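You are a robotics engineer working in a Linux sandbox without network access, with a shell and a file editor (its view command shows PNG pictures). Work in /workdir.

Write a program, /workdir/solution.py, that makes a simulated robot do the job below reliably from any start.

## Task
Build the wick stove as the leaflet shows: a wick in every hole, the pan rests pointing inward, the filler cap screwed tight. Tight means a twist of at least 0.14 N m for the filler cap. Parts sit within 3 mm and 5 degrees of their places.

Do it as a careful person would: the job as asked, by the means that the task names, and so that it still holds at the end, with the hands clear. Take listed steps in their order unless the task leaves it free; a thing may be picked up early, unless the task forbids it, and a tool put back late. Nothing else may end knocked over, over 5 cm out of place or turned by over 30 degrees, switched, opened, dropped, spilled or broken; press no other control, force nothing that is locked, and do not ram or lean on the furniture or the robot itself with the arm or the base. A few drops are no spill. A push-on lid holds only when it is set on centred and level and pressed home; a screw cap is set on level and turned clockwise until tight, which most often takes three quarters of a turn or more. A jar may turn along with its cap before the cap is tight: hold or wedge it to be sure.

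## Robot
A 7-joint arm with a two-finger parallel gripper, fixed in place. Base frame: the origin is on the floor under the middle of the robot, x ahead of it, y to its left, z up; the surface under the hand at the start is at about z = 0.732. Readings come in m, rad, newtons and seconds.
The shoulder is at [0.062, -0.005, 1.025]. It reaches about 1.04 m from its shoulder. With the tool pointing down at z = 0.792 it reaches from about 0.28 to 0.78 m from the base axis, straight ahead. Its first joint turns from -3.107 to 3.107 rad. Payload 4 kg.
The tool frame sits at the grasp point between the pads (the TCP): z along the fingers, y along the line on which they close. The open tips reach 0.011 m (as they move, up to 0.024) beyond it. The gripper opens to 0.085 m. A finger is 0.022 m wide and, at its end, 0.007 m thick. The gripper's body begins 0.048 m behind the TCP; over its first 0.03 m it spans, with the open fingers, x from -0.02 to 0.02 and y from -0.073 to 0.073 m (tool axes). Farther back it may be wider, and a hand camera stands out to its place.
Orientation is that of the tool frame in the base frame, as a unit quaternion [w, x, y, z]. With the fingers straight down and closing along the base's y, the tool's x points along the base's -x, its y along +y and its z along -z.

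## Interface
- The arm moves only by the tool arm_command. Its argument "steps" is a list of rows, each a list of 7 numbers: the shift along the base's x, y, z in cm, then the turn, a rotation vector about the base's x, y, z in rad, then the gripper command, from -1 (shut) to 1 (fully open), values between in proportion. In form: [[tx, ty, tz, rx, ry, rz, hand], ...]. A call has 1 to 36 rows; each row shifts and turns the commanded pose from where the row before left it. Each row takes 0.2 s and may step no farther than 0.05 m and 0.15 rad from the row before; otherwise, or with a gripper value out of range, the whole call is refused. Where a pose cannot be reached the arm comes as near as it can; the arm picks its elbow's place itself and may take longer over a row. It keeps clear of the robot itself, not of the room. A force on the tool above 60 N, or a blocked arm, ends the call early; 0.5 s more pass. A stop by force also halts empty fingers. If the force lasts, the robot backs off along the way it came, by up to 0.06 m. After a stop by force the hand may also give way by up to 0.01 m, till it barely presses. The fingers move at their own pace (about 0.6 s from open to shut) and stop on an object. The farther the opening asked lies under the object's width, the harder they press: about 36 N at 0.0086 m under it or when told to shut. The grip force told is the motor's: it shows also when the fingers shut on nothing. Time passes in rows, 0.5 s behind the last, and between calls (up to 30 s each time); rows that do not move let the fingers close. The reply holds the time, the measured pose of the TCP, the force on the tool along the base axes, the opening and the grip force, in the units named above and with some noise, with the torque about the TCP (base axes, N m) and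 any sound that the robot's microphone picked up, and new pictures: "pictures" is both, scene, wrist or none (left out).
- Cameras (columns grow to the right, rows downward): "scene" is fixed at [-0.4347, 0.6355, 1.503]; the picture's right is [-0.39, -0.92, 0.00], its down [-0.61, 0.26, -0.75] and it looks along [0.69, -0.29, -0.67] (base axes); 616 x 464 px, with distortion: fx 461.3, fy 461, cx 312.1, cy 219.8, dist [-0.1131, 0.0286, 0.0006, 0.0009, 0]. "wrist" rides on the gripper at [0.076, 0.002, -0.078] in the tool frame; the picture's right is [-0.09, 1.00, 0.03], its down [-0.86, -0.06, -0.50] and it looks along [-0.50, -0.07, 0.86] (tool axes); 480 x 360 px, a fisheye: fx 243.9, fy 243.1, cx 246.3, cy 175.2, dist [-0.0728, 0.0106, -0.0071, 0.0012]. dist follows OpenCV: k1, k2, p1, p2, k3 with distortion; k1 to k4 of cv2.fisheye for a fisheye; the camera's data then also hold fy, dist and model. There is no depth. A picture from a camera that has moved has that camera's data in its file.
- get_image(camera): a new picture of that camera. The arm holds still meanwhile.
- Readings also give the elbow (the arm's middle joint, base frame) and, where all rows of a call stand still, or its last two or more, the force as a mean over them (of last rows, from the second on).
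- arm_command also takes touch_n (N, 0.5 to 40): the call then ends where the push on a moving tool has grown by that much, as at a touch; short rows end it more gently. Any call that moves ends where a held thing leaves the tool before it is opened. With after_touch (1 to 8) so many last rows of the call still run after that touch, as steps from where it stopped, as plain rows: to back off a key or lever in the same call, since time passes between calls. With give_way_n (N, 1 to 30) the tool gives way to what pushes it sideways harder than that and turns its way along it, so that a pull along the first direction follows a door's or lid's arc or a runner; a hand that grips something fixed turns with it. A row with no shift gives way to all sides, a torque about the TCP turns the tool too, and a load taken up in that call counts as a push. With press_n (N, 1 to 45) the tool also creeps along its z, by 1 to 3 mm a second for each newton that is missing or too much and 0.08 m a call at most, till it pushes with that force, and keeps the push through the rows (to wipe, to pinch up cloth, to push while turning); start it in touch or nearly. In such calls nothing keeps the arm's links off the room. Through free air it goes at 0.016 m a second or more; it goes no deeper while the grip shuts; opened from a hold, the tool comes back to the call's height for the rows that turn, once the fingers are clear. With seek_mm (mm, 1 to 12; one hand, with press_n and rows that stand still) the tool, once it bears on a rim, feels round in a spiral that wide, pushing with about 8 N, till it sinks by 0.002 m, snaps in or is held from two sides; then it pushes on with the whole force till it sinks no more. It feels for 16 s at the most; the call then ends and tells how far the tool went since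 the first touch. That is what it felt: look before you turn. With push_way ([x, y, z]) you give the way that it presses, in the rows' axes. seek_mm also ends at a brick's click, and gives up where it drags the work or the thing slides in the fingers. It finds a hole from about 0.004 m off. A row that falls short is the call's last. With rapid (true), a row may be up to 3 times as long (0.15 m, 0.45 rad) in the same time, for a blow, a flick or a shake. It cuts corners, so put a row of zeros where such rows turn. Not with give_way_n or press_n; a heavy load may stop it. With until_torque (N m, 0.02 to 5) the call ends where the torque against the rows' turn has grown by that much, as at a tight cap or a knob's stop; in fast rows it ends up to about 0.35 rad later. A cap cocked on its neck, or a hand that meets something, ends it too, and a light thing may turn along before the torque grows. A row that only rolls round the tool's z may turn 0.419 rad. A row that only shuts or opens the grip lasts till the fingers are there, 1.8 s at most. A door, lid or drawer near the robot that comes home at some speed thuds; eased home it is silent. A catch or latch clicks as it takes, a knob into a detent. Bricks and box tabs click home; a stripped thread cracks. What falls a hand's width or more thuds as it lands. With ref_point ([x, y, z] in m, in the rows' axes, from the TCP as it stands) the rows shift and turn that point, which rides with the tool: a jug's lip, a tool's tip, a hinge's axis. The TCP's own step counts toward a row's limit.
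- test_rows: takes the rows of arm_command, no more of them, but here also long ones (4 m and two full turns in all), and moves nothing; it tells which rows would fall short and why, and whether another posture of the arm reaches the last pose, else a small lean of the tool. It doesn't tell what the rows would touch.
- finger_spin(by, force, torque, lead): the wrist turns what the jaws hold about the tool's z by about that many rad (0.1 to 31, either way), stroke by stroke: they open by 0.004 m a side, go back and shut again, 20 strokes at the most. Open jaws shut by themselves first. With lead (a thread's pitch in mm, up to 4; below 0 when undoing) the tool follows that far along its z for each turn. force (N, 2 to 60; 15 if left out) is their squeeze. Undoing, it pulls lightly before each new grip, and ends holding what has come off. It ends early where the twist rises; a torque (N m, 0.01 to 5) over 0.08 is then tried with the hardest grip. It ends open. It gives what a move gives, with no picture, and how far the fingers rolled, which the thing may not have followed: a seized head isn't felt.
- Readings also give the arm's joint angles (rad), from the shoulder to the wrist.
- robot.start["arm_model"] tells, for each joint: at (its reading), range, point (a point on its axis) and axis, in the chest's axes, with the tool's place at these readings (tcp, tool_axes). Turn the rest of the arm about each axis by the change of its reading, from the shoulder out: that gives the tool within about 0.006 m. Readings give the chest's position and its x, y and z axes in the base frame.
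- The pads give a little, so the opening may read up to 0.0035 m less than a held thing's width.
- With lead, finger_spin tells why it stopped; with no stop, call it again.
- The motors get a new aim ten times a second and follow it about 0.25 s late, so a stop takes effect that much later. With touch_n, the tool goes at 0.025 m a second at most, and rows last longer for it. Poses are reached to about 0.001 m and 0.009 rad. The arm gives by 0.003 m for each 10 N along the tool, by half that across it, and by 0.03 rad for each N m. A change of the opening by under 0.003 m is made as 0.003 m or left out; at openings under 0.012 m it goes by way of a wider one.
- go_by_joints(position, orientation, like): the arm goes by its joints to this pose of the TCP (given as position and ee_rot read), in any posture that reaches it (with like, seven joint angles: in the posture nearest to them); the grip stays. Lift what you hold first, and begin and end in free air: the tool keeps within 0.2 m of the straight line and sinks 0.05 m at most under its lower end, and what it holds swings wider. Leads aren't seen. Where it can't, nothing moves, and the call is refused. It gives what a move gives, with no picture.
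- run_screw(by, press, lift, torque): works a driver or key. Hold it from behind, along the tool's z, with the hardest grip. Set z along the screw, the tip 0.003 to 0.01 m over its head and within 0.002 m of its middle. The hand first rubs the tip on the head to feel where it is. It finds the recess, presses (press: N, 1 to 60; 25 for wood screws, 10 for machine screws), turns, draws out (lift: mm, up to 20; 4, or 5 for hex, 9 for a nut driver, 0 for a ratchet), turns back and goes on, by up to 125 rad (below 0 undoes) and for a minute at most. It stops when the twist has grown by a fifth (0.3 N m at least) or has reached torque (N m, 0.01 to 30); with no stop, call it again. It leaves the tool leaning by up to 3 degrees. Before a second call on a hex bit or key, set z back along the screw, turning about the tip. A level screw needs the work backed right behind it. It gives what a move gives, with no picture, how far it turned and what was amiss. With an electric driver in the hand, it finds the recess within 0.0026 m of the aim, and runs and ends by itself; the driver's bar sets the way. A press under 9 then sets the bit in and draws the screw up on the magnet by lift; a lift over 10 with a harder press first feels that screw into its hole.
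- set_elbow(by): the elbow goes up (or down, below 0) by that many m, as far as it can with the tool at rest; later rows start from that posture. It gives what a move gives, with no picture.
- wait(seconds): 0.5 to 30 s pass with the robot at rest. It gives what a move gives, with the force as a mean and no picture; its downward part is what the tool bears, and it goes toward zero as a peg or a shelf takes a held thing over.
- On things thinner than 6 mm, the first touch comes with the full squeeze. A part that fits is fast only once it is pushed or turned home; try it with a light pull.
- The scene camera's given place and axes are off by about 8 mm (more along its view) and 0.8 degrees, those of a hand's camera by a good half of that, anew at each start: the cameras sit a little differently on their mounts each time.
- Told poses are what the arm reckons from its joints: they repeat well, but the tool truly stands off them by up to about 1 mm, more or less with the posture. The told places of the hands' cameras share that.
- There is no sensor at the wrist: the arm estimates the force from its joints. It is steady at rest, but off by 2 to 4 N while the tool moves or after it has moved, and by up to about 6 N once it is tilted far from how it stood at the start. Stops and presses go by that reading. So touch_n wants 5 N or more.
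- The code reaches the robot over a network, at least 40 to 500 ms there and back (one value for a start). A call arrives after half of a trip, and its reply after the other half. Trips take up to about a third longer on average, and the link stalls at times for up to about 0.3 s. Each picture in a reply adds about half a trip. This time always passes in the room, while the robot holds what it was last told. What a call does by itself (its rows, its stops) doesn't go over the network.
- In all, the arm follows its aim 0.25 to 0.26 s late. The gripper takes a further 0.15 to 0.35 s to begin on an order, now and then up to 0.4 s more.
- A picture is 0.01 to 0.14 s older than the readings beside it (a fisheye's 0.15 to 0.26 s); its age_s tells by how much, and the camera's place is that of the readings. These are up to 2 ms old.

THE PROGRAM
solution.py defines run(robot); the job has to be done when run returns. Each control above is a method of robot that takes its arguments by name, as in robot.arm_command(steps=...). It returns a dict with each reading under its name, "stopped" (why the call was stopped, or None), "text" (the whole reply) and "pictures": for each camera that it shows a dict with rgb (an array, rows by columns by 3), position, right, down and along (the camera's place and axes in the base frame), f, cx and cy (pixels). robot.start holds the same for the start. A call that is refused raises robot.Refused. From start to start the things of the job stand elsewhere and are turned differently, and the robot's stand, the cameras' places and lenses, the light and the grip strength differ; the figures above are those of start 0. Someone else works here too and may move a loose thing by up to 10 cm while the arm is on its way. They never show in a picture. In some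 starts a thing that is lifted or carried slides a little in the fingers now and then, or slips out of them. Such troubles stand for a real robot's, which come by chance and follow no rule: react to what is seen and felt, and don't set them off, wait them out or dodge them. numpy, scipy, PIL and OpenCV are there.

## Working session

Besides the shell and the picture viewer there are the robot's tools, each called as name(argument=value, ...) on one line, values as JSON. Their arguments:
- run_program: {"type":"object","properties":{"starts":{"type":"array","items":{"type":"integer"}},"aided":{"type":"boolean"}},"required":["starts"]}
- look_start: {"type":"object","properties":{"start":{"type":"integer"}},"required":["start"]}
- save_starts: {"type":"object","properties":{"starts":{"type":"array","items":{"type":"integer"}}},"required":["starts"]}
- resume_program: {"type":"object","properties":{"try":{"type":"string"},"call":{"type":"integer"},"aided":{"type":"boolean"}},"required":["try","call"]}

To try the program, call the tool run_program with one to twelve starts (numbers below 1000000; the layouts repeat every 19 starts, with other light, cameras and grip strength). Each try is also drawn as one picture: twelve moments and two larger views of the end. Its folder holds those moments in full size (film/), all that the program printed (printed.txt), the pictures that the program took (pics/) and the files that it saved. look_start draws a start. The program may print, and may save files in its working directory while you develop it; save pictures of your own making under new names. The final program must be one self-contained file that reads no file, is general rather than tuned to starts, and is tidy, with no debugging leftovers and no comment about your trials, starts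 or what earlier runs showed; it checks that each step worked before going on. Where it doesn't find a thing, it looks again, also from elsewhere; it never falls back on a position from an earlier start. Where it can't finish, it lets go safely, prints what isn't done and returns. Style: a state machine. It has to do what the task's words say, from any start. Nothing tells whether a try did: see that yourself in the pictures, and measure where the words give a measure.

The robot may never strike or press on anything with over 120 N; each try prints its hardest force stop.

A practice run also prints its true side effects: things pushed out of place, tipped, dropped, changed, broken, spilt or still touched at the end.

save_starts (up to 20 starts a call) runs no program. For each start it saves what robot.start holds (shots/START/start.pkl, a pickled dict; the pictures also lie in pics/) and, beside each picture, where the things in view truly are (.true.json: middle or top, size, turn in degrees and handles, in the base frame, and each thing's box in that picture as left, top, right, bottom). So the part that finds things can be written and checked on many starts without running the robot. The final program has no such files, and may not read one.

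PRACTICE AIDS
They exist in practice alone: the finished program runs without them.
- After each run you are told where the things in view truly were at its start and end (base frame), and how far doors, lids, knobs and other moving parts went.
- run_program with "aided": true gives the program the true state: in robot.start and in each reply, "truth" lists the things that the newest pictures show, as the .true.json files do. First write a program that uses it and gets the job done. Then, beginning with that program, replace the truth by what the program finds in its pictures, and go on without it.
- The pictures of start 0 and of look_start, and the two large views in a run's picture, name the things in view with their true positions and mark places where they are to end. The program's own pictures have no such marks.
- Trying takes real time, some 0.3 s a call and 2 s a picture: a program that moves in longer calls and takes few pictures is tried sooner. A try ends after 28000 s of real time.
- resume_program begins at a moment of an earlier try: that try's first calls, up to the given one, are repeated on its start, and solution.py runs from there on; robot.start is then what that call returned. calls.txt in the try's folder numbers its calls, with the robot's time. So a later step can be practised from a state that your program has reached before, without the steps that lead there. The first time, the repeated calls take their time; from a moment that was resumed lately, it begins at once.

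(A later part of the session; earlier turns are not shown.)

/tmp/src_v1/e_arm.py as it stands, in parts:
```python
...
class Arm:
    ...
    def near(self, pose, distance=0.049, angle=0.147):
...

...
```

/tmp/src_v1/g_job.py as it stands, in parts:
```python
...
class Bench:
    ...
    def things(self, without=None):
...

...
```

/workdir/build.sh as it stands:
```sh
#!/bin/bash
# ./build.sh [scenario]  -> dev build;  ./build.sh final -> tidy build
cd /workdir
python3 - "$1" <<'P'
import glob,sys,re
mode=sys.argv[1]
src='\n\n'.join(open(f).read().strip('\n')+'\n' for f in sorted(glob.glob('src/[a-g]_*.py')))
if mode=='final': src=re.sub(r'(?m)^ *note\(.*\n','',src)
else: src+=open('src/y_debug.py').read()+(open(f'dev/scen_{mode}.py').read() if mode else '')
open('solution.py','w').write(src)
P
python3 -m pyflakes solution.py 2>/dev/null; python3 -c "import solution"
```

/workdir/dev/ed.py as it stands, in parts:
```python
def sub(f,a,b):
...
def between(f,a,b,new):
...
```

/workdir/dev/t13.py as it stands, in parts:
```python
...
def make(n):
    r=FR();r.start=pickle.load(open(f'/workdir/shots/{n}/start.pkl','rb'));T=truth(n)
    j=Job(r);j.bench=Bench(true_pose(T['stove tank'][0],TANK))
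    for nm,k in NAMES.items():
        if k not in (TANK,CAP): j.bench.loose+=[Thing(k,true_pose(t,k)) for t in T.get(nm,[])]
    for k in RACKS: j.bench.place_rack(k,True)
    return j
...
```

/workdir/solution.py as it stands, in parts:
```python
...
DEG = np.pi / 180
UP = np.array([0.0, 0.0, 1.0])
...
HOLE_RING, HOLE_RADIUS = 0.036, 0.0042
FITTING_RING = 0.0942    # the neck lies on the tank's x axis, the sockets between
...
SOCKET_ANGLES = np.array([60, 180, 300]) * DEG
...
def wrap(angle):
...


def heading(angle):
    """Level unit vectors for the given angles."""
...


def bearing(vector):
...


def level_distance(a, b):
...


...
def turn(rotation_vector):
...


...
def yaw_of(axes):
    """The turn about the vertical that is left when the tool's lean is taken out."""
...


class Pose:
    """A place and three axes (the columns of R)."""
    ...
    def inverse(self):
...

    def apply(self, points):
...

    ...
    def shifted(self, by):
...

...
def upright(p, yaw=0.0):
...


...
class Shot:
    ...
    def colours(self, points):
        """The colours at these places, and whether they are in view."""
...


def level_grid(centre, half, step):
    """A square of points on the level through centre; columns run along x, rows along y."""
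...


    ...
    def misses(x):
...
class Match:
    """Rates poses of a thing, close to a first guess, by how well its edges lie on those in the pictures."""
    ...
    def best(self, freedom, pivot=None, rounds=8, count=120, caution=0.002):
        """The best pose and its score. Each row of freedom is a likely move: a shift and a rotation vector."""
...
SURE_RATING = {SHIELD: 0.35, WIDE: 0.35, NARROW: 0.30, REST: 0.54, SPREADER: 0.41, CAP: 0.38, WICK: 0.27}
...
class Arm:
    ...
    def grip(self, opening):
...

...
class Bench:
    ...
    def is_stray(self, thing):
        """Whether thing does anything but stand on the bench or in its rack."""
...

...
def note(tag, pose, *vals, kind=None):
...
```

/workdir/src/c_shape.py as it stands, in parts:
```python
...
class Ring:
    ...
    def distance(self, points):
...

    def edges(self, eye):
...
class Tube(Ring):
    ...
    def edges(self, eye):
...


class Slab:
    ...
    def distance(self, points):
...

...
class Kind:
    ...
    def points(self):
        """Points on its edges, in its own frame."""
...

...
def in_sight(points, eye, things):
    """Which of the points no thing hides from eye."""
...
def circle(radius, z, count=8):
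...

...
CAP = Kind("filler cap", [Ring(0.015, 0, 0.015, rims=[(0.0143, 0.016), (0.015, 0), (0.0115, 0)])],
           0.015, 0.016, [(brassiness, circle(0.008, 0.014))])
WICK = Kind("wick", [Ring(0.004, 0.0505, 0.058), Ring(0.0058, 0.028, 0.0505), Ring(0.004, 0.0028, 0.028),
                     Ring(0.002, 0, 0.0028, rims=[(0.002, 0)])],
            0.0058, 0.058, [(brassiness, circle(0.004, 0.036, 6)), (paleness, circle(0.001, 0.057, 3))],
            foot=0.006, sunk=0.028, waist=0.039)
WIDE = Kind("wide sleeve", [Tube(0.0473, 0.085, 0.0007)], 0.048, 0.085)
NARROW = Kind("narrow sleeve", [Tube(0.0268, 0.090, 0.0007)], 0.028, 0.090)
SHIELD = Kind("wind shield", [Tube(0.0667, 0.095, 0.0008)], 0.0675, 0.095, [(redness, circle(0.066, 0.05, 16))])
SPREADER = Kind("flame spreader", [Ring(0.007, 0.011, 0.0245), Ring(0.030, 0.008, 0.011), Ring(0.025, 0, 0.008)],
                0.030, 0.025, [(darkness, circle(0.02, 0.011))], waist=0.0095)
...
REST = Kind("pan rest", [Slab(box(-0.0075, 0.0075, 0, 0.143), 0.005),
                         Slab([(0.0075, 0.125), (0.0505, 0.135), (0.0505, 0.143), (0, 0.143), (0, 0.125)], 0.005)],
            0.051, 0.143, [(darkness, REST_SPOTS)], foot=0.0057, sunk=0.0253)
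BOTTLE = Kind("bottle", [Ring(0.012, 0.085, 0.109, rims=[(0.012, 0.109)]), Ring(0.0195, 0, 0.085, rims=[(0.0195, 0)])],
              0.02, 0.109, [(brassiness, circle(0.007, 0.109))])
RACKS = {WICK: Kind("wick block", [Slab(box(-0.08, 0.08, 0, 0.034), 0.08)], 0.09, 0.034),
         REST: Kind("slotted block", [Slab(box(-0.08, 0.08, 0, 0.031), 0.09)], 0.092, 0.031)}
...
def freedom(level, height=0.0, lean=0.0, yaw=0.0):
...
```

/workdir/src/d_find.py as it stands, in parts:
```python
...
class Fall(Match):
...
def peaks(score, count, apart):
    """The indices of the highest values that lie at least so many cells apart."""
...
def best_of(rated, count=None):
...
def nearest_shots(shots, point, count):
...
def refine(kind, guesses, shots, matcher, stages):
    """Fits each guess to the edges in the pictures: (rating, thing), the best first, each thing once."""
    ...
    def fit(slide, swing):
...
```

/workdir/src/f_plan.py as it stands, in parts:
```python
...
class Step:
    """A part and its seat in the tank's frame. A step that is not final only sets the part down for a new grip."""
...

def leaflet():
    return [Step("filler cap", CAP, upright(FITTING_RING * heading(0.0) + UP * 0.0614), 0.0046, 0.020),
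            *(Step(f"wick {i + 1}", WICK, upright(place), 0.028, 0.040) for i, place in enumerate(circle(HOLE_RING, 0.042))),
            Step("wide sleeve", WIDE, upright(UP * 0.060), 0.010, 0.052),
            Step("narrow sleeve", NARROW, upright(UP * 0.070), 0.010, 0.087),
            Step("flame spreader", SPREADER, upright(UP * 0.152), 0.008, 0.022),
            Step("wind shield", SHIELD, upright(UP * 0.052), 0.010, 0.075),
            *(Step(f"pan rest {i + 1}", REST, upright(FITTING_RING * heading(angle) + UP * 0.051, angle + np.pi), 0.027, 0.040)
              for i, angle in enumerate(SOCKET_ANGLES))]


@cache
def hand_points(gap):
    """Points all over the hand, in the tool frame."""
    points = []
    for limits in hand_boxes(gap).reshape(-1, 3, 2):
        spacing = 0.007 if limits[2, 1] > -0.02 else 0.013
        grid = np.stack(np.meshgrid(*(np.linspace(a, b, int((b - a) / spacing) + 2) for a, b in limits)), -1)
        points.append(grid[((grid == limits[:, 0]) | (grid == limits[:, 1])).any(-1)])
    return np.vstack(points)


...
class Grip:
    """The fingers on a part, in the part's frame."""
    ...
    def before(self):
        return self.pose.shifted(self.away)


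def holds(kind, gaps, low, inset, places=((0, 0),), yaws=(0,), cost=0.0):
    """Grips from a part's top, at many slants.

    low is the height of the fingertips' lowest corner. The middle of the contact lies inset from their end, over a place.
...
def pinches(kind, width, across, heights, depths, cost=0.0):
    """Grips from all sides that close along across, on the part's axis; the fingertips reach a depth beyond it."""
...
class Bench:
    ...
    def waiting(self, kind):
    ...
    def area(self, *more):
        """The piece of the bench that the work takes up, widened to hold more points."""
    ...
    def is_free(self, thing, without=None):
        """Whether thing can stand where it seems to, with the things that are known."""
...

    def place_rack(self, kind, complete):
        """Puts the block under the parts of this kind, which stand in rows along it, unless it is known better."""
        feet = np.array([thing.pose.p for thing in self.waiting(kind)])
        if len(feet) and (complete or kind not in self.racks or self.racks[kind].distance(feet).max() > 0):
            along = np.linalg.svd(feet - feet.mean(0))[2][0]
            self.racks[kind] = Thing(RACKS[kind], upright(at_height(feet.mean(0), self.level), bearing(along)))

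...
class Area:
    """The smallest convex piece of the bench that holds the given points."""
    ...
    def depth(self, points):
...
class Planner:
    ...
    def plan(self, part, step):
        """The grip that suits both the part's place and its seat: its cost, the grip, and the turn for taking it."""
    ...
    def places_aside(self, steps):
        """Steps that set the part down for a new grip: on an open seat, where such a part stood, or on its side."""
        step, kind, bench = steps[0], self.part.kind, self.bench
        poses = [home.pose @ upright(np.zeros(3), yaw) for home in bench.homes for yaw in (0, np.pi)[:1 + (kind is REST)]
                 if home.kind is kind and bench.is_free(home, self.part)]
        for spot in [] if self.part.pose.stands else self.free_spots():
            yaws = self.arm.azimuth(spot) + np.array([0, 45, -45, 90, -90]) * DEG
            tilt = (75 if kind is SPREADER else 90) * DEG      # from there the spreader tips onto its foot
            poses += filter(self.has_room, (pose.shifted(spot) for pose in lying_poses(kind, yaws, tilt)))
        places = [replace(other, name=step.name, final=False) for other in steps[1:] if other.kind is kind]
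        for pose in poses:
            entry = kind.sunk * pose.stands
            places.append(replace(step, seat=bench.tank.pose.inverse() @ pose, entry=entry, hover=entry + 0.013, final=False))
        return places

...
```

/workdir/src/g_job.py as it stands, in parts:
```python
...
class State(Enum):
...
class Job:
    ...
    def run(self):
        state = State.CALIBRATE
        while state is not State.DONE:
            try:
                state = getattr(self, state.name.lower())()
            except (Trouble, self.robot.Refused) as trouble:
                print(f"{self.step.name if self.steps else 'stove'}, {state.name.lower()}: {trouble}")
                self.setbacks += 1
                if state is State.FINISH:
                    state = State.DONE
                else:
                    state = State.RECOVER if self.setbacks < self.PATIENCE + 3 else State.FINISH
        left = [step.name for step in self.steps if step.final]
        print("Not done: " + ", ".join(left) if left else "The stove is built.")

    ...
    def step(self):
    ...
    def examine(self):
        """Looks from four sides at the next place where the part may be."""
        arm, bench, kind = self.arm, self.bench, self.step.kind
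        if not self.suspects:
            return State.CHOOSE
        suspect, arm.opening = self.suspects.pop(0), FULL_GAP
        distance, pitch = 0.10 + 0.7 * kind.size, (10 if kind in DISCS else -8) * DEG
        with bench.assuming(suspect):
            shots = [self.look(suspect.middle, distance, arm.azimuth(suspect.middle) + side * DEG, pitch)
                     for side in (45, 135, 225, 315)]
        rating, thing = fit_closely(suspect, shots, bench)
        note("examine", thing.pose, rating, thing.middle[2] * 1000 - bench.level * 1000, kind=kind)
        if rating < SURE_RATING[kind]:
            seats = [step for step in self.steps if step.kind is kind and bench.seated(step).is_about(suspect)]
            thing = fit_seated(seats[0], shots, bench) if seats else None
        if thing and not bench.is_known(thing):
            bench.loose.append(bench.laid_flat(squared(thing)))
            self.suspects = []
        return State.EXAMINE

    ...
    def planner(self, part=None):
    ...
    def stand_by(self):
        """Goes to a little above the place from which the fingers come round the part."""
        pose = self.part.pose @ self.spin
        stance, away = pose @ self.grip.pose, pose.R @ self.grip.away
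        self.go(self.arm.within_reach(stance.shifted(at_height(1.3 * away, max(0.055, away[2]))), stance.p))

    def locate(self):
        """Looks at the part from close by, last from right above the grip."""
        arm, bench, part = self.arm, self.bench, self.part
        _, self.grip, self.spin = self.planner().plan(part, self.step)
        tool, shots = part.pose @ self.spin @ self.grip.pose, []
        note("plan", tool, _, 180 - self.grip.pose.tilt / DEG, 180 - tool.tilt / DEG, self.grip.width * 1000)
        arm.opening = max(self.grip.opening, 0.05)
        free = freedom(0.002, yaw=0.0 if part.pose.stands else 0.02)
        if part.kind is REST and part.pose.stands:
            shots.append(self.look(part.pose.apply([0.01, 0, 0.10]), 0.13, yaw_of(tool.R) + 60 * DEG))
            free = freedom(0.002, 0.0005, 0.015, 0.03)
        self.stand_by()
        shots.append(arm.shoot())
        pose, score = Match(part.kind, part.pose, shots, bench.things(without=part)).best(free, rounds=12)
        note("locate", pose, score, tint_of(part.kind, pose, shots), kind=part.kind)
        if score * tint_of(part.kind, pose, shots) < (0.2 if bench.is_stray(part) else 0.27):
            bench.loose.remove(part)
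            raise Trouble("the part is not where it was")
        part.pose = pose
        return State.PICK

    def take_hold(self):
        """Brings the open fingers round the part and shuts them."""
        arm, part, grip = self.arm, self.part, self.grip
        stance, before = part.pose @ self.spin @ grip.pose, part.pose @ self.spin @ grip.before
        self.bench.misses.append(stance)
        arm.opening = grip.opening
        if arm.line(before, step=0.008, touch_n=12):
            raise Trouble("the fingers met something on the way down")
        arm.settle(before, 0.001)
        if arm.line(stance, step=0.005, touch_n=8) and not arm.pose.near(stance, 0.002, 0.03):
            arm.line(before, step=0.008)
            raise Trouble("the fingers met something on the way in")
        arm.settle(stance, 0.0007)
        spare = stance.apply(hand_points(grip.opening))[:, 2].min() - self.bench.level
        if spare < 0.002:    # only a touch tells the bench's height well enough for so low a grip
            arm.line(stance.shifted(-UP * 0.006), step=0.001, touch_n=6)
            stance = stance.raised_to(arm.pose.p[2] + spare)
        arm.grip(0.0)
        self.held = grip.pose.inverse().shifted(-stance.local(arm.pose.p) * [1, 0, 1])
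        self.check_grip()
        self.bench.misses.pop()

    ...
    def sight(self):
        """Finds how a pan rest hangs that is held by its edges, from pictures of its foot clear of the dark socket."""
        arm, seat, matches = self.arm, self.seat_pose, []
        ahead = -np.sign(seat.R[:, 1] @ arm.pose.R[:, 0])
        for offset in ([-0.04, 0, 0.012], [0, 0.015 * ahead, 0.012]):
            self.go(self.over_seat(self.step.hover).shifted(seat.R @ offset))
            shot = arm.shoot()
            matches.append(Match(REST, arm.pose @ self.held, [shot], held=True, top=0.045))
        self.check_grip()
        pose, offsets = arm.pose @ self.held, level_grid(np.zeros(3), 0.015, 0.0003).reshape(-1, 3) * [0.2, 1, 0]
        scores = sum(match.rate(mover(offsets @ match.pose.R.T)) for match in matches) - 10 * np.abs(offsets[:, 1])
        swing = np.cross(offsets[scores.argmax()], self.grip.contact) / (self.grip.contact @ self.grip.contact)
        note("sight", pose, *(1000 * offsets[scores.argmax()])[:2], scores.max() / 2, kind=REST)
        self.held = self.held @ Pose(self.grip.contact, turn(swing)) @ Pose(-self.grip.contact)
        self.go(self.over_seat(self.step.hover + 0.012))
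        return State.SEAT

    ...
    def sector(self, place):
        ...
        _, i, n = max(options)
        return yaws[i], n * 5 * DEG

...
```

```bash
cd /workdir && cat > /tmp/e.py <<'E'
from dev.ed import *
f='src/g_job.py'
sub(f,'''        stance, away = pose @ self.grip.pose, pose.R @ self.grip.away
''','''        stance, away = pose @ self.grip.pose, pose.R @ self.grip.away
        self.bench.misses.append(stance)     # until the part is in the fingers
''')
sub(f,'''        self.bench.misses.append(stance)
        arm.opening = grip.opening
''','''        arm.opening = grip.opening
''')
sub(f,'''        pose, score = Match(part.kind, part.pose, shots, bench.things(without=part)).best(free, rounds=12)
''','''        match = Match(part.kind, part.pose, shots, bench.things(without=part))
        if bench.is_stray(part) and match.trust < 0.3:       # hidden from here, so the earlier views have to do
            return State.PICK
        pose, score = match.best(free, rounds=12)
''')
sub(f,'''        if rating < SURE_RATING[kind]:
''','''        if rating < SURE_RATING[kind] * (1 if self.setbacks < 4 else 0.9):
''')
sub(f,'''        pose, offsets = arm.pose @ self.held, level_grid(np.zeros(3), 0.015, 0.0003).reshape(-1, 3) * [0.2, 1, 0]
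''','''        offsets = level_grid(np.zeros(3), 0.015, 0.0003).reshape(-1, 3) * [0.2, 1, 0]
''')
sub(f,'note("sight", pose,','note("sight", arm.pose @ self.held,')
E
cat dev/ed.py; python3 -c "import sys;sys.path.insert(0,'.');exec(open('/tmp/e.py').read())"; ./build.sh final; wc solution.py; awk 'length>120{print FILENAME": "FNR": "length}' src/[a-g]*.py | wc -l;  awk 'length>120{print FILENAME":"FNR": "$0}' src/[a-g]*.py | grep -v ': *note('
```

```text
def sub(f,a,b):
    f='/workdir/src/'+f;s=open(f).read();assert s.count(a)==1,(f,s.count(a),a);open(f,'w').write(s.replace(a,b))
def between(f,a,b,new):
    f='/workdir/src/'+f;s=open(f).read();i=s.index(a);j=s.index(b,i) if b else len(s);open(f,'w').write(s[:i]+new+s[j:])
  2075  12473 103777 solution.py
35
src/c_shape.py:64:         return np.maximum((points[..., ::2] @ self.normals.T - self.offsets).max(-1), np.abs(points[..., 1]) - self.half)
src/c_shape.py:109:         return np.unique(np.vstack([piece.edges(eye)[:, :3] for piece in self.pieces for eye in circle(1, 0, 3)]), axis=0)
src/c_shape.py:148:     return np.clip((0.72 - rgb[..., 2] / (rgb[..., :2].mean(-1) + 0.02)) / 0.2, 0, 1) * (rgb[..., 0] > 0.85 * rgb[..., 1])
src/c_shape.py:188: REST_SPOTS = np.array([(0, 0, z) for z in np.linspace(0.04, 0.135, 8)] + [(x, 0, 0.139) for x in np.linspace(0.01, 0.047, 6)])
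src/c_shape.py:226:                 self.views.append((shot, points[keep], np.stack([y * y, -2 * x * y, x * x], -1), length[keep] / length.max()))
src/d_find.py:30:     white = np.clip((rgb.min(-1) - 0.35) / 0.25, 0, 1) * np.clip((rgb.min(-1) / (rgb.max(-1) + 0.02) - 0.72) / 0.2, 0, 1)
src/d_find.py:79:         values = [test(rgb / shot.grey_level)[seen] for shot in shots for rgb, seen in [shot.colours(pose.apply(spots))]]
src/d_find.py:107:     R = thing.pose.R if thing.kind is REST else turn(UP * bearing(axis)) @ turn([0, np.arccos(np.clip(axis[2], -1, 1)), 0])
src/d_find.py:125:             guesses += [(scores[i], match.pose.shifted(shifts[i])) for i in peaks(scores, 1 + 6 // len(poses), 0.01 / step)]
src/d_find.py:177:         near = [shot for shot in nearest_shots(shots, place, 5) if in_sight(place[None], shot.camera.p, bench.things())[0]]
src/d_find.py:185:     fits = [vote.best(freedom(0.003, 0.004, 0.1, 0.1), vote.pose.apply(anchor), rounds=6) for _, vote in best_of(votes, 400)]
src/d_find.py:232:     """The pose of a round part that has slid or swung about contact in the fingers; None if the pictures show neither."""
src/d_find.py:270:     guesses = [pose @ Pose(UP * slide) for pose in (suspect.pose, suspect.pose @ kind.flip) for slide in (0, -0.005, 0.005)]
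src/e_arm.py:39:         """The pose, turned about a pivot as far as it takes to reach it: outward if it is far, upright if it is near."""
src/f_plan.py:20:             *(Step(f"wick {i + 1}", WICK, upright(place), 0.028, 0.040) for i, place in enumerate(circle(HOLE_RING, 0.042))),
src/f_plan.py:25:             *(Step(f"pan rest {i + 1}", REST, upright(FITTING_RING * heading(angle) + UP * 0.051, angle + np.pi), 0.027, 0.040)
src/f_plan.py:70:     low is the height of the fingertips' lowest corner. The middle of the contact lies inset from their end, over a place.
src/f_plan.py:88:         yield Grip(pose, UP * height, -R[:, 2] * (0.025 + depth + width / 2), total, width, width + 0.009, width + 0.007)
src/f_plan.py:109:               REST: [*(pinches(kind, 0.015, (way, 0, 0), (0.088, 0.11, 0.06, 0.035, 0.012), (0.008, 0.0017)) for way in (1, -1)),
src/f_plan.py:169:         own = [thing.middle + circle(thing.kind.radius, 0) for thing in self.things() + self.homes if thing.kind is not BOTTLE]
src/f_plan.py:290:         room = np.min([thing.distance(grid) if thing in racks else level_distance(grid, thing.middle) - thing.kind.radius
src/f_plan.py:304:         poses = [home.pose @ upright(np.zeros(3), yaw) for home in bench.homes for yaw in (0, np.pi)[:1 + (kind is REST)]
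src/f_plan.py:313:             places.append(replace(step, seat=bench.tank.pose.inverse() @ pose, entry=entry, hover=entry + 0.013, final=False))
src/f_plan.py:323:             if min(rooms) < min(rooms[0], 0) - 0.002 or self.area.depth(there) < min(self.area.depth(part.middle), 0.01):
src/g_job.py:97:         """A picture of target from so far beyond the TCP; from farther where there is no room, or others' things may stand."""
src/g_job.py:219:                 bench.place_rack(kind, complete=len(bench.waiting(kind)) == sum(step.kind is kind for step in leaflet()))
src/g_job.py:224:         """How likely thing is to be the missing part: less so far from the work, or if it lay there before the work began."""
src/g_job.py:229:             before = refine(thing.kind, [thing.pose], self.outset, partial(Match, thing.kind), [freedom(0.001, 0.001, 0.02)])
src/g_job.py:279:         """Picks out the part for the next step: a stray one first, and of the pan rests the one that is hardest to fit."""
src/g_job.py:289:             first, seat = max(zip(*linear_sum_assignment(costs)), key=lambda pair: (bench.is_stray(parts[pair[0]]), costs[pair]))
src/g_job.py:300:             stuck = not (self.part.pose.stands and kind.sunk) and all(planner.plan(self.part, place)[0] == np.inf for place in places)
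src/g_job.py:385:         return self.held is not None and max(0.6 * self.grip.width - 0.001, 0.001) < self.arm.gap < self.grip.width + 0.005
src/g_job.py:498:         """Pecks, each time where the seat is most likely to be, then feels in spirals. Tells whether the part went in."""
src/g_job.py:583:         options = [(min(gaps[i:i + n + 1].min(), 0.025) * n ** 0.5 - 0.002 * abs(wrap(yaws[i] - yaw_of(self.arm.pose.R))), i, n)Traceback (most recent call last):
  File "<string>", line 1, in <module>
    import sys;sys.path.insert(0,'.');exec(open('/tmp/e.py').read())
                                      ~~~~^^^^^^^^^^^^^^^^^^^^^^^^^^
  File "<string>", line 3, in <module>
  File "/workdir/dev/ed.py", line 2, in sub
    f='/workdir/src/'+f;s=open(f).read();assert s.count(a)==1,(f,s.count(a),a);open(f,'w').write(s.replace(a,b))
                          ~~~~^^^
FileNotFoundError: [Errno 2] No such file or directory: '/workdir/src/src/g_job.py'
```

```bash
cd /workdir && sed -i "s#f='src/g_job.py'#f='g_job.py'#" /tmp/e.py && python3 -c "import sys;sys.path.insert(0,'.');exec(open('/tmp/e.py').read())" && cat > /tmp/e.py <<'E'
from dev.ed import *
f='c_shape.py'
sub(f,'''        return np.maximum((points[..., ::2] @ self.normals.T - self.offsets).max(-1), np.abs(points[..., 1]) - self.half)
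''','''        beside = (points[..., ::2] @ self.normals.T - self.offsets).max(-1)
        return np.maximum(beside, np.abs(points[..., 1]) - self.half)
''')
sub(f,'''        return np.unique(np.vstack([piece.edges(eye)[:, :3] for piece in self.pieces for eye in circle(1, 0, 3)]), axis=0)
''','''        rows = [piece.edges(eye) for piece in self.pieces for eye in circle(1, 0, 3)]
        return np.unique(np.vstack(rows)[:, :3], axis=0)
''')
sub(f,'''    return np.clip((0.72 - rgb[..., 2] / (rgb[..., :2].mean(-1) + 0.02)) / 0.2, 0, 1) * (rgb[..., 0] > 0.85 * rgb[..., 1])
''','''    blue = rgb[..., 2] / (rgb[..., :2].mean(-1) + 0.02)
    return np.clip((0.72 - blue) / 0.2, 0, 1) * (rgb[..., 0] > 0.85 * rgb[..., 1])
''')
sub(f,'''REST_SPOTS = np.array([(0, 0, z) for z in np.linspace(0.04, 0.135, 8)] + [(x, 0, 0.139) for x in np.linspace(0.01, 0.047, 6)])
''','''REST_SPOTS = np.array([*((0, 0, z) for z in np.linspace(0.04, 0.135, 8)),
                       *((x, 0, 0.139) for x in np.linspace(0.01, 0.047, 6))])
''')
sub(f,'''                self.views.append((shot, points[keep], np.stack([y * y, -2 * x * y, x * x], -1), length[keep] / length.max()))
''','''                across = np.stack([y * y, -2 * x * y, x * x], -1)
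                self.views.append((shot, points[keep], across, length[keep] / length.max()))
''')
f='d_find.py'
sub(f,'''    white = np.clip((rgb.min(-1) - 0.35) / 0.25, 0, 1) * np.clip((rgb.min(-1) / (rgb.max(-1) + 0.02) - 0.72) / 0.2, 0, 1)
''','''    low, high = rgb.min(-1), rgb.max(-1)
    white = np.clip((low - 0.35) / 0.25, 0, 1) * np.clip((low / (high + 0.02) - 0.72) / 0.2, 0, 1)
''')
sub(f,'''        values = [test(rgb / shot.grey_level)[seen] for shot in shots for rgb, seen in [shot.colours(pose.apply(spots))]]
        return np.concatenate(values + [[0.5]]).mean()
''','''        values = [0.5]
        for shot in shots:
            rgb, seen = shot.colours(pose.apply(spots))
            values.extend(test(rgb / shot.grey_level)[seen])
        return np.mean(values)
''')
sub(f,'''    R = thing.pose.R if thing.kind is REST else turn(UP * bearing(axis)) @ turn([0, np.arccos(np.clip(axis[2], -1, 1)), 0])
''','''    tilt = np.arccos(np.clip(axis[2], -1, 1))
    R = thing.pose.R if thing.kind is REST else turn(UP * bearing(axis)) @ turn([0, tilt, 0])
''')
sub(f,'''            guesses += [(scores[i], match.pose.shifted(shifts[i])) for i in peaks(scores, 1 + 6 // len(poses), 0.01 / step)]
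''','''            for i in peaks(scores, 1 + 6 // len(poses), 0.01 / step):
                guesses.append((scores[i], match.pose.shifted(shifts[i])))
''')
sub(f,'''        near = [shot for shot in nearest_shots(shots, place, 5) if in_sight(place[None], shot.camera.p, bench.things())[0]]
''','''        near = [shot for shot in nearest_shots(shots, place, 5)
                if in_sight(place[None], shot.camera.p, bench.things())[0]]
''')
sub(f,'''    fits = [vote.best(freedom(0.003, 0.004, 0.1, 0.1), vote.pose.apply(anchor), rounds=6) for _, vote in best_of(votes, 400)]
''','''    free = freedom(0.003, 0.004, 0.1, 0.1)
    fits = [vote.best(free, vote.pose.apply(anchor), rounds=6) for _, vote in best_of(votes, 400)]
''')
sub(f,'''"""The pose of a round part that has slid or swung about contact in the fingers; None if the pictures show neither."""''',
'''"""The pose of a round part that has slid in the fingers or swung about contact; None if it has done neither."""''')
sub(f,'''    guesses = [pose @ Pose(UP * slide) for pose in (suspect.pose, suspect.pose @ kind.flip) for slide in (0, -0.005, 0.005)]
''','''    ways = suspect.pose, suspect.pose @ kind.flip
    guesses = [pose @ Pose(UP * slide) for pose in ways for slide in (0, -0.005, 0.005)]
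''')
f='e_arm.py'
sub(f,'''"""The pose, turned about a pivot as far as it takes to reach it: outward if it is far, upright if it is near."""''',
'''"""The pose, turned about a pivot until the arm reaches it: outward if it is far, upright if it is near."""''')
f='f_plan.py'
between(f,'def leaflet():','@cache\ndef hand_points','''def leaflet():
    holes = [upright(place) for place in circle(HOLE_RING, 0.042)]
    sockets = [upright(FITTING_RING * heading(angle) + UP * 0.051, angle + np.pi) for angle in SOCKET_ANGLES]
    return [Step("filler cap", CAP, upright(FITTING_RING * heading(0.0) + UP * 0.0614), 0.0046, 0.020),
            *(Step(f"wick {i}", WICK, seat, 0.028, 0.040) for i, seat in enumerate(holes, 1)),
            Step("wide sleeve", WIDE, upright(UP * 0.060), 0.010, 0.052),
            Step("narrow sleeve", NARROW, upright(UP * 0.070), 0.010, 0.087),
            Step("flame spreader", SPREADER, upright(UP * 0.152), 0.008, 0.022),
            Step("wind shield", SHIELD, upright(UP * 0.052), 0.010, 0.075),
            *(Step(f"pan rest {i}", REST, seat, 0.027, 0.040) for i, seat in enumerate(sockets, 1))]


''')
sub(f,'''    low is the height of the fingertips' lowest corner. The middle of the contact lies inset from their end, over a place.
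''','''    low is the height of the fingertips' lowest corner.
    The middle of the contact lies inset from their end, over one of the places.
''')
sub(f,'''        yield Grip(pose, UP * height, -R[:, 2] * (0.025 + depth + width / 2), total, width, width + 0.009, width + 0.007)
''','''        away = -R[:, 2] * (0.025 + depth + width / 2)
        yield Grip(pose, UP * height, away, total, width, width + 0.009, width + 0.007)
''')
sub(f,'''              REST: [*(pinches(kind, 0.015, (way, 0, 0), (0.088, 0.11, 0.06, 0.035, 0.012), (0.008, 0.0017)) for way in (1, -1)),
''','''              REST: [*(pinches(kind, 0.015, (way, 0, 0), (0.088, 0.11, 0.06, 0.035, 0.012), (0.008, 0.0017))
                       for way in (1, -1)),
''')
sub(f,'''        own = [thing.middle + circle(thing.kind.radius, 0) for thing in self.things() + self.homes if thing.kind is not BOTTLE]
        return Area(own + list(more))
''','''        own = [thing for thing in self.things() + self.homes if thing.kind is not BOTTLE]
        return Area([*(thing.middle + circle(thing.kind.radius, 0) for thing in own), *more])
''')
sub(f,'''        room = np.min([thing.distance(grid) if thing in racks else level_distance(grid, thing.middle) - thing.kind.radius
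                       for thing in self.things], 0)
        room = np.minimum(room, self.area.depth(grid) + 0.04) - 0.5 * self.part.kind.size
''','''        gaps = [thing.distance(grid) if thing in racks else level_distance(grid, thing.middle) - thing.kind.radius
                for thing in self.things]
        room = np.min([*gaps, self.area.depth(grid) + 0.04], 0) - 0.5 * self.part.kind.size
''')
sub(f,'''        poses = [home.pose @ upright(np.zeros(3), yaw) for home in bench.homes for yaw in (0, np.pi)[:1 + (kind is REST)]
                 if home.kind is kind and bench.is_free(home, self.part)]
''','''        homes = [home.pose for home in bench.homes if home.kind is kind and bench.is_free(home, self.part)]
        poses = [home @ upright(np.zeros(3), yaw) for home in homes for yaw in ((0, np.pi) if kind is REST else (0,))]
''')
sub(f,'''            entry = kind.sunk * pose.stands
            places.append(replace(step, seat=bench.tank.pose.inverse() @ pose, entry=entry, hover=entry + 0.013, final=False))
''','''            seat, entry = bench.tank.pose.inverse() @ pose, kind.sunk * pose.stands
            places.append(replace(step, seat=seat, entry=entry, hover=entry + 0.013, final=False))
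''')
sub(f,'''            if min(rooms) < min(rooms[0], 0) - 0.002 or self.area.depth(there) < min(self.area.depth(part.middle), 0.01):
                continue
''','''            blocked = min(rooms) < min(rooms[0], 0) - 0.002
            if blocked or self.area.depth(there) < min(self.area.depth(part.middle), 0.01):
                continue
''')
f='g_job.py'
sub(f,'''"""A picture of target from so far beyond the TCP; from farther where there is no room, or others' things may stand."""''',
'''"""A picture of target from so far beyond the TCP; from farther where there is no room, or outside the work."""''')
sub(f,'''                bench.place_rack(kind, complete=len(bench.waiting(kind)) == sum(step.kind is kind for step in leaflet()))
''','''                bench.place_rack(kind)
''')
sub('f_plan.py','''    def place_rack(self, kind, complete):''','''    def place_rack(self, kind):''')
sub('f_plan.py','''        if len(feet) and (complete or''','''        complete = len(feet) == sum(step.kind is kind for step in leaflet())
        if len(feet) and (complete or''')
sub(f,'''"""How likely thing is to be the missing part: less so far from the work, or if it lay there before the work began."""''',
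'''"""How likely thing is to be the missing part: less so far from the work, or if it lay there at the outset."""''')
sub(f,'''            before = refine(thing.kind, [thing.pose], self.outset, partial(Match, thing.kind), [freedom(0.001, 0.001, 0.02)])
''','''            stages = [freedom(0.001, 0.001, 0.02)]
            before = refine(thing.kind, [thing.pose], self.outset, partial(Match, thing.kind), stages)
''')
sub(f,'''"""Picks out the part for the next step: a stray one first, and of the pan rests the one that is hardest to fit."""''',
'''"""Picks out the part for the next step: a stray one first, and of the pan rests the one hardest to fit."""''')
sub(f,'''            first, seat = max(zip(*linear_sum_assignment(costs)), key=lambda pair: (bench.is_stray(parts[pair[0]]), costs[pair]))
''','''            pairs = zip(*linear_sum_assignment(costs))
            first, seat = max(pairs, key=lambda pair: (bench.is_stray(parts[pair[0]]), costs[pair]))
''')
sub(f,'''            stuck = not (self.part.pose.stands and kind.sunk) and all(planner.plan(self.part, place)[0] == np.inf for place in places)
''','''            racked = self.part.pose.stands and kind in RACKS
            stuck = not racked and all(planner.plan(self.part, place)[0] == np.inf for place in places)
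''')
sub(f,'''        return self.held is not None and max(0.6 * self.grip.width - 0.001, 0.001) < self.arm.gap < self.grip.width + 0.005
''','''        return self.held is not None and self.grip.fits(self.arm.gap)
''')
sub('f_plan.py','''        return self.pose.shifted(self.away)
''','''        return self.pose.shifted(self.away)

    def fits(self, gap):
        """Whether the fingers, shut to this gap, have the part between them."""
        return max(0.6 * self.width - 0.001, 0.001) < gap < self.width + 0.005
''')
sub(f,'''"""Pecks, each time where the seat is most likely to be, then feels in spirals. Tells whether the part went in."""''',
'''"""Pecks where the seat is most likely to be, then feels in spirals. Tells whether the part went in."""''')
between(f,'''        options = [(min(gaps[i:i + n + 1]''','''        return yaws[i], n * 5 * DEG''','''        detours = np.abs(wrap(yaws - yaw_of(self.arm.pose.R)))
        _, i, n = max((min(gaps[i:i + n + 1].min(), 0.025) * n ** 0.5 - 0.002 * detours[i], i, n)
                      for n in (3, 6, 9, 12, 16, 20, 24) for i in range(len(yaws) - n))
''')
E
python3 -c "import sys;sys.path.insert(0,'.');exec(open('/tmp/e.py').read())"; sed -i 's/place_rack(k,True)/place_rack(k)/' dev/*.py; grep -n "place_rack" dev/*.py | grep -v "place_rack(k)" | head; ./build.sh final; wc solution.py; awk 'length>120{print FNR": "$0}' solution.py; ./build.sh; cd dev; (OMP_NUM_THREADS=1 python3 t13.py 0 > /tmp/a.txt 2>&1 &  OMP_NUM_THREADS=1 python3 t13.py 1 > /tmp/b.txt 2>&1; wait); cat /tmp/a.txt /tmp/b.txt
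```

```text
  2105  12582 104579 solution.py
 0 |wic 1.9 0 |wic 2.5 0 |wid 0.1 0 |nar 1.0 0 |fla 0.8 0 |win 2.1 0 |pan 1.3 0w5 |pan 1.3 0w5 |pan 0.3 0w5 11
 2 |wic 1.8 0 |wic 2.6 4 |wid 0.4 8 |nar 2.4 24 |fla 1.0 4 |win 2.3 0 |pan 2.4 20w5 |pan 0.4 0w5 |pan 0.4 0w5 8
 4 |wic 1.8 0 |wic 2.6 4 |wid 0.5 8 |nar 2.4 24 |fla 1.4 12 |win 2.2 0 |pan 3.5 8w58 |pan 2.4 24w5 |pan 0.4 0w5 8
 6 |wic 1.8 0 |wic 2.4 0 |wid 1.4 24 |nar 2.1 20 |fla 0.9 0 |win 2.1 0 |panUP 1.7 12w5 |pan 0.6 0w5 |panUP 1.4 4w5 |pan 0.7 0w5 |panUP 0.3 0w5 |pan 0.9 12w5 10
 8 |wic 1.9 0 |wic 2.5 0 |wid 0.1 0 |nar 1.8 16 |fla 0.8 0 |win 2.8 12 |pan 1.8 12w5 |pan 1.3 0w5 |pan 0.4 0w5 10
10 |wic 1.8 0 |wic 2.5 0 |wid 0.0 0 |nar 1.1 0 |fla 0.8 0 |win 2.1 0 |pan 1.6 0w5 |pan 0.5 0w5 |pan 0.4 0w5 11
12 |wic 1.8 0 |wic 2.5 0 |wid 0.0 0 |nar 1.0 0 |fla 0.9 0 |win 2.1 0 |pan 1.5 0w5 |pan 0.4 0w5 |pan 0.4 0w5 12
14 |wic 1.8 0 |wic 2.4 0 |wid 0.0 0 |nar 2.1 20 |fla 0.8 0 |win 2.1 0 |pan 1.6 0w5 |pan 0.4 0w5 |pan 0.3 0w5 11
16 |wic 1.8 0 |wic 2.5 0 |wid 0.0 0 |nar 1.1 0 |fla 0.8 0 |win 2.1 0 |pan 1.5 0w5 |pan 0.4 0w5 |pan 0.4 0w5 11
18 |wic 1.9 0 |wic 2.5 0 |wid 0.9 16 |nar 1.2 4 |fla 0.8 0 |win 2.1 0 |pan 1.4 0w5 |pan 0.5 0w5 |pan 0.4 0w5 11
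 1 |wic 1.9 0 |wic 2.5 0 |wid 0.4 8 |nar 1.6 12 |fla 0.8 0 |win 2.8 12 |pan 1.7 8w5 |pan 1.3 0w5 |pan 0.3 0w5 10
 3 |wic 1.8 0 |wic 2.4 0 |wid 0.0 0 |nar 2.4 24 |fla 1.0 4 |win 2.2 0 |pan 2.2 16w5 |pan 0.4 0w5 |pan 0.3 0w5 10
 5 |wic 1.8 0 |wic 2.4 0 |wid 0.0 0 |nar 2.6 24 |fla 0.9 0 |win 2.1 0 |pan 1.5 0w5 |pan 0.4 0w5 |pan 0.4 0w5 11
 7 |wic 1.8 0 |wic 2.4 0 |wid 0.1 0 |nar 1.0 0 |fla 1.1 0 |win 2.1 0 |pan 1.6 0w5 |pan 0.5 0w5 |pan 0.4 0w5 12
 9 |wic 1.8 0 |wic 2.5 0 |wid 0.1 0 |nar 2.7 28 |fla 0.8 0 |win 2.1 0 |pan 1.7 12w5 |pan 1.3 0w5 |pan 0.5 0w5 11
11 |wic 1.8 0 |wic 2.4 0 |wid 0.0 0 |nar 1.5 8 |fla 0.8 0 |win 2.1 0 |pan 1.4 0w5 |pan 0.5 0w5 |pan 0.3 0w5 11
13 |wic 1.8 0 |wic 2.4 0 |wid 0.1 0 |nar 1.2 4 |fla 0.9 0 |win 2.1 0 |pan 1.5 0w5 |pan 0.5 0w5 |pan 0.2 0w5 12
15 |wic 1.8 0 |wic 2.4 0 |wid 0.0 0 |nar 1.6 12 |fla 0.8 0 |win 2.1 0 |pan 4.4 24w58 |pan 4.3 16w58 |pan 1.1 12w5 12
17 |wic 1.8 0 |wic 2.4 0 |wid 0.9 16 |nar 2.9 28 |fla 1.0 0 |win 2.8 12 |pan 2.3 16w5 |pan 0.4 0w5 |pan 0.4 0w5 10
```

```bash
cd /workdir && cat > /tmp/e.py <<'E'
from dev.ed import *
sub('g_job.py','''            except (Trouble, self.robot.Refused) as trouble:
''','''            except Exception as trouble:     # also a refused call or a failed fit: the hand has to get clear
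''')
E
python3 -c "import sys;sys.path.insert(0,'.');exec(open('/tmp/e.py').read())"; ./build.sh final; grep -n "note\|pickle\|open(\|truth" solution.py; cp -r src dev/src_039
```

```text
(no output)
```

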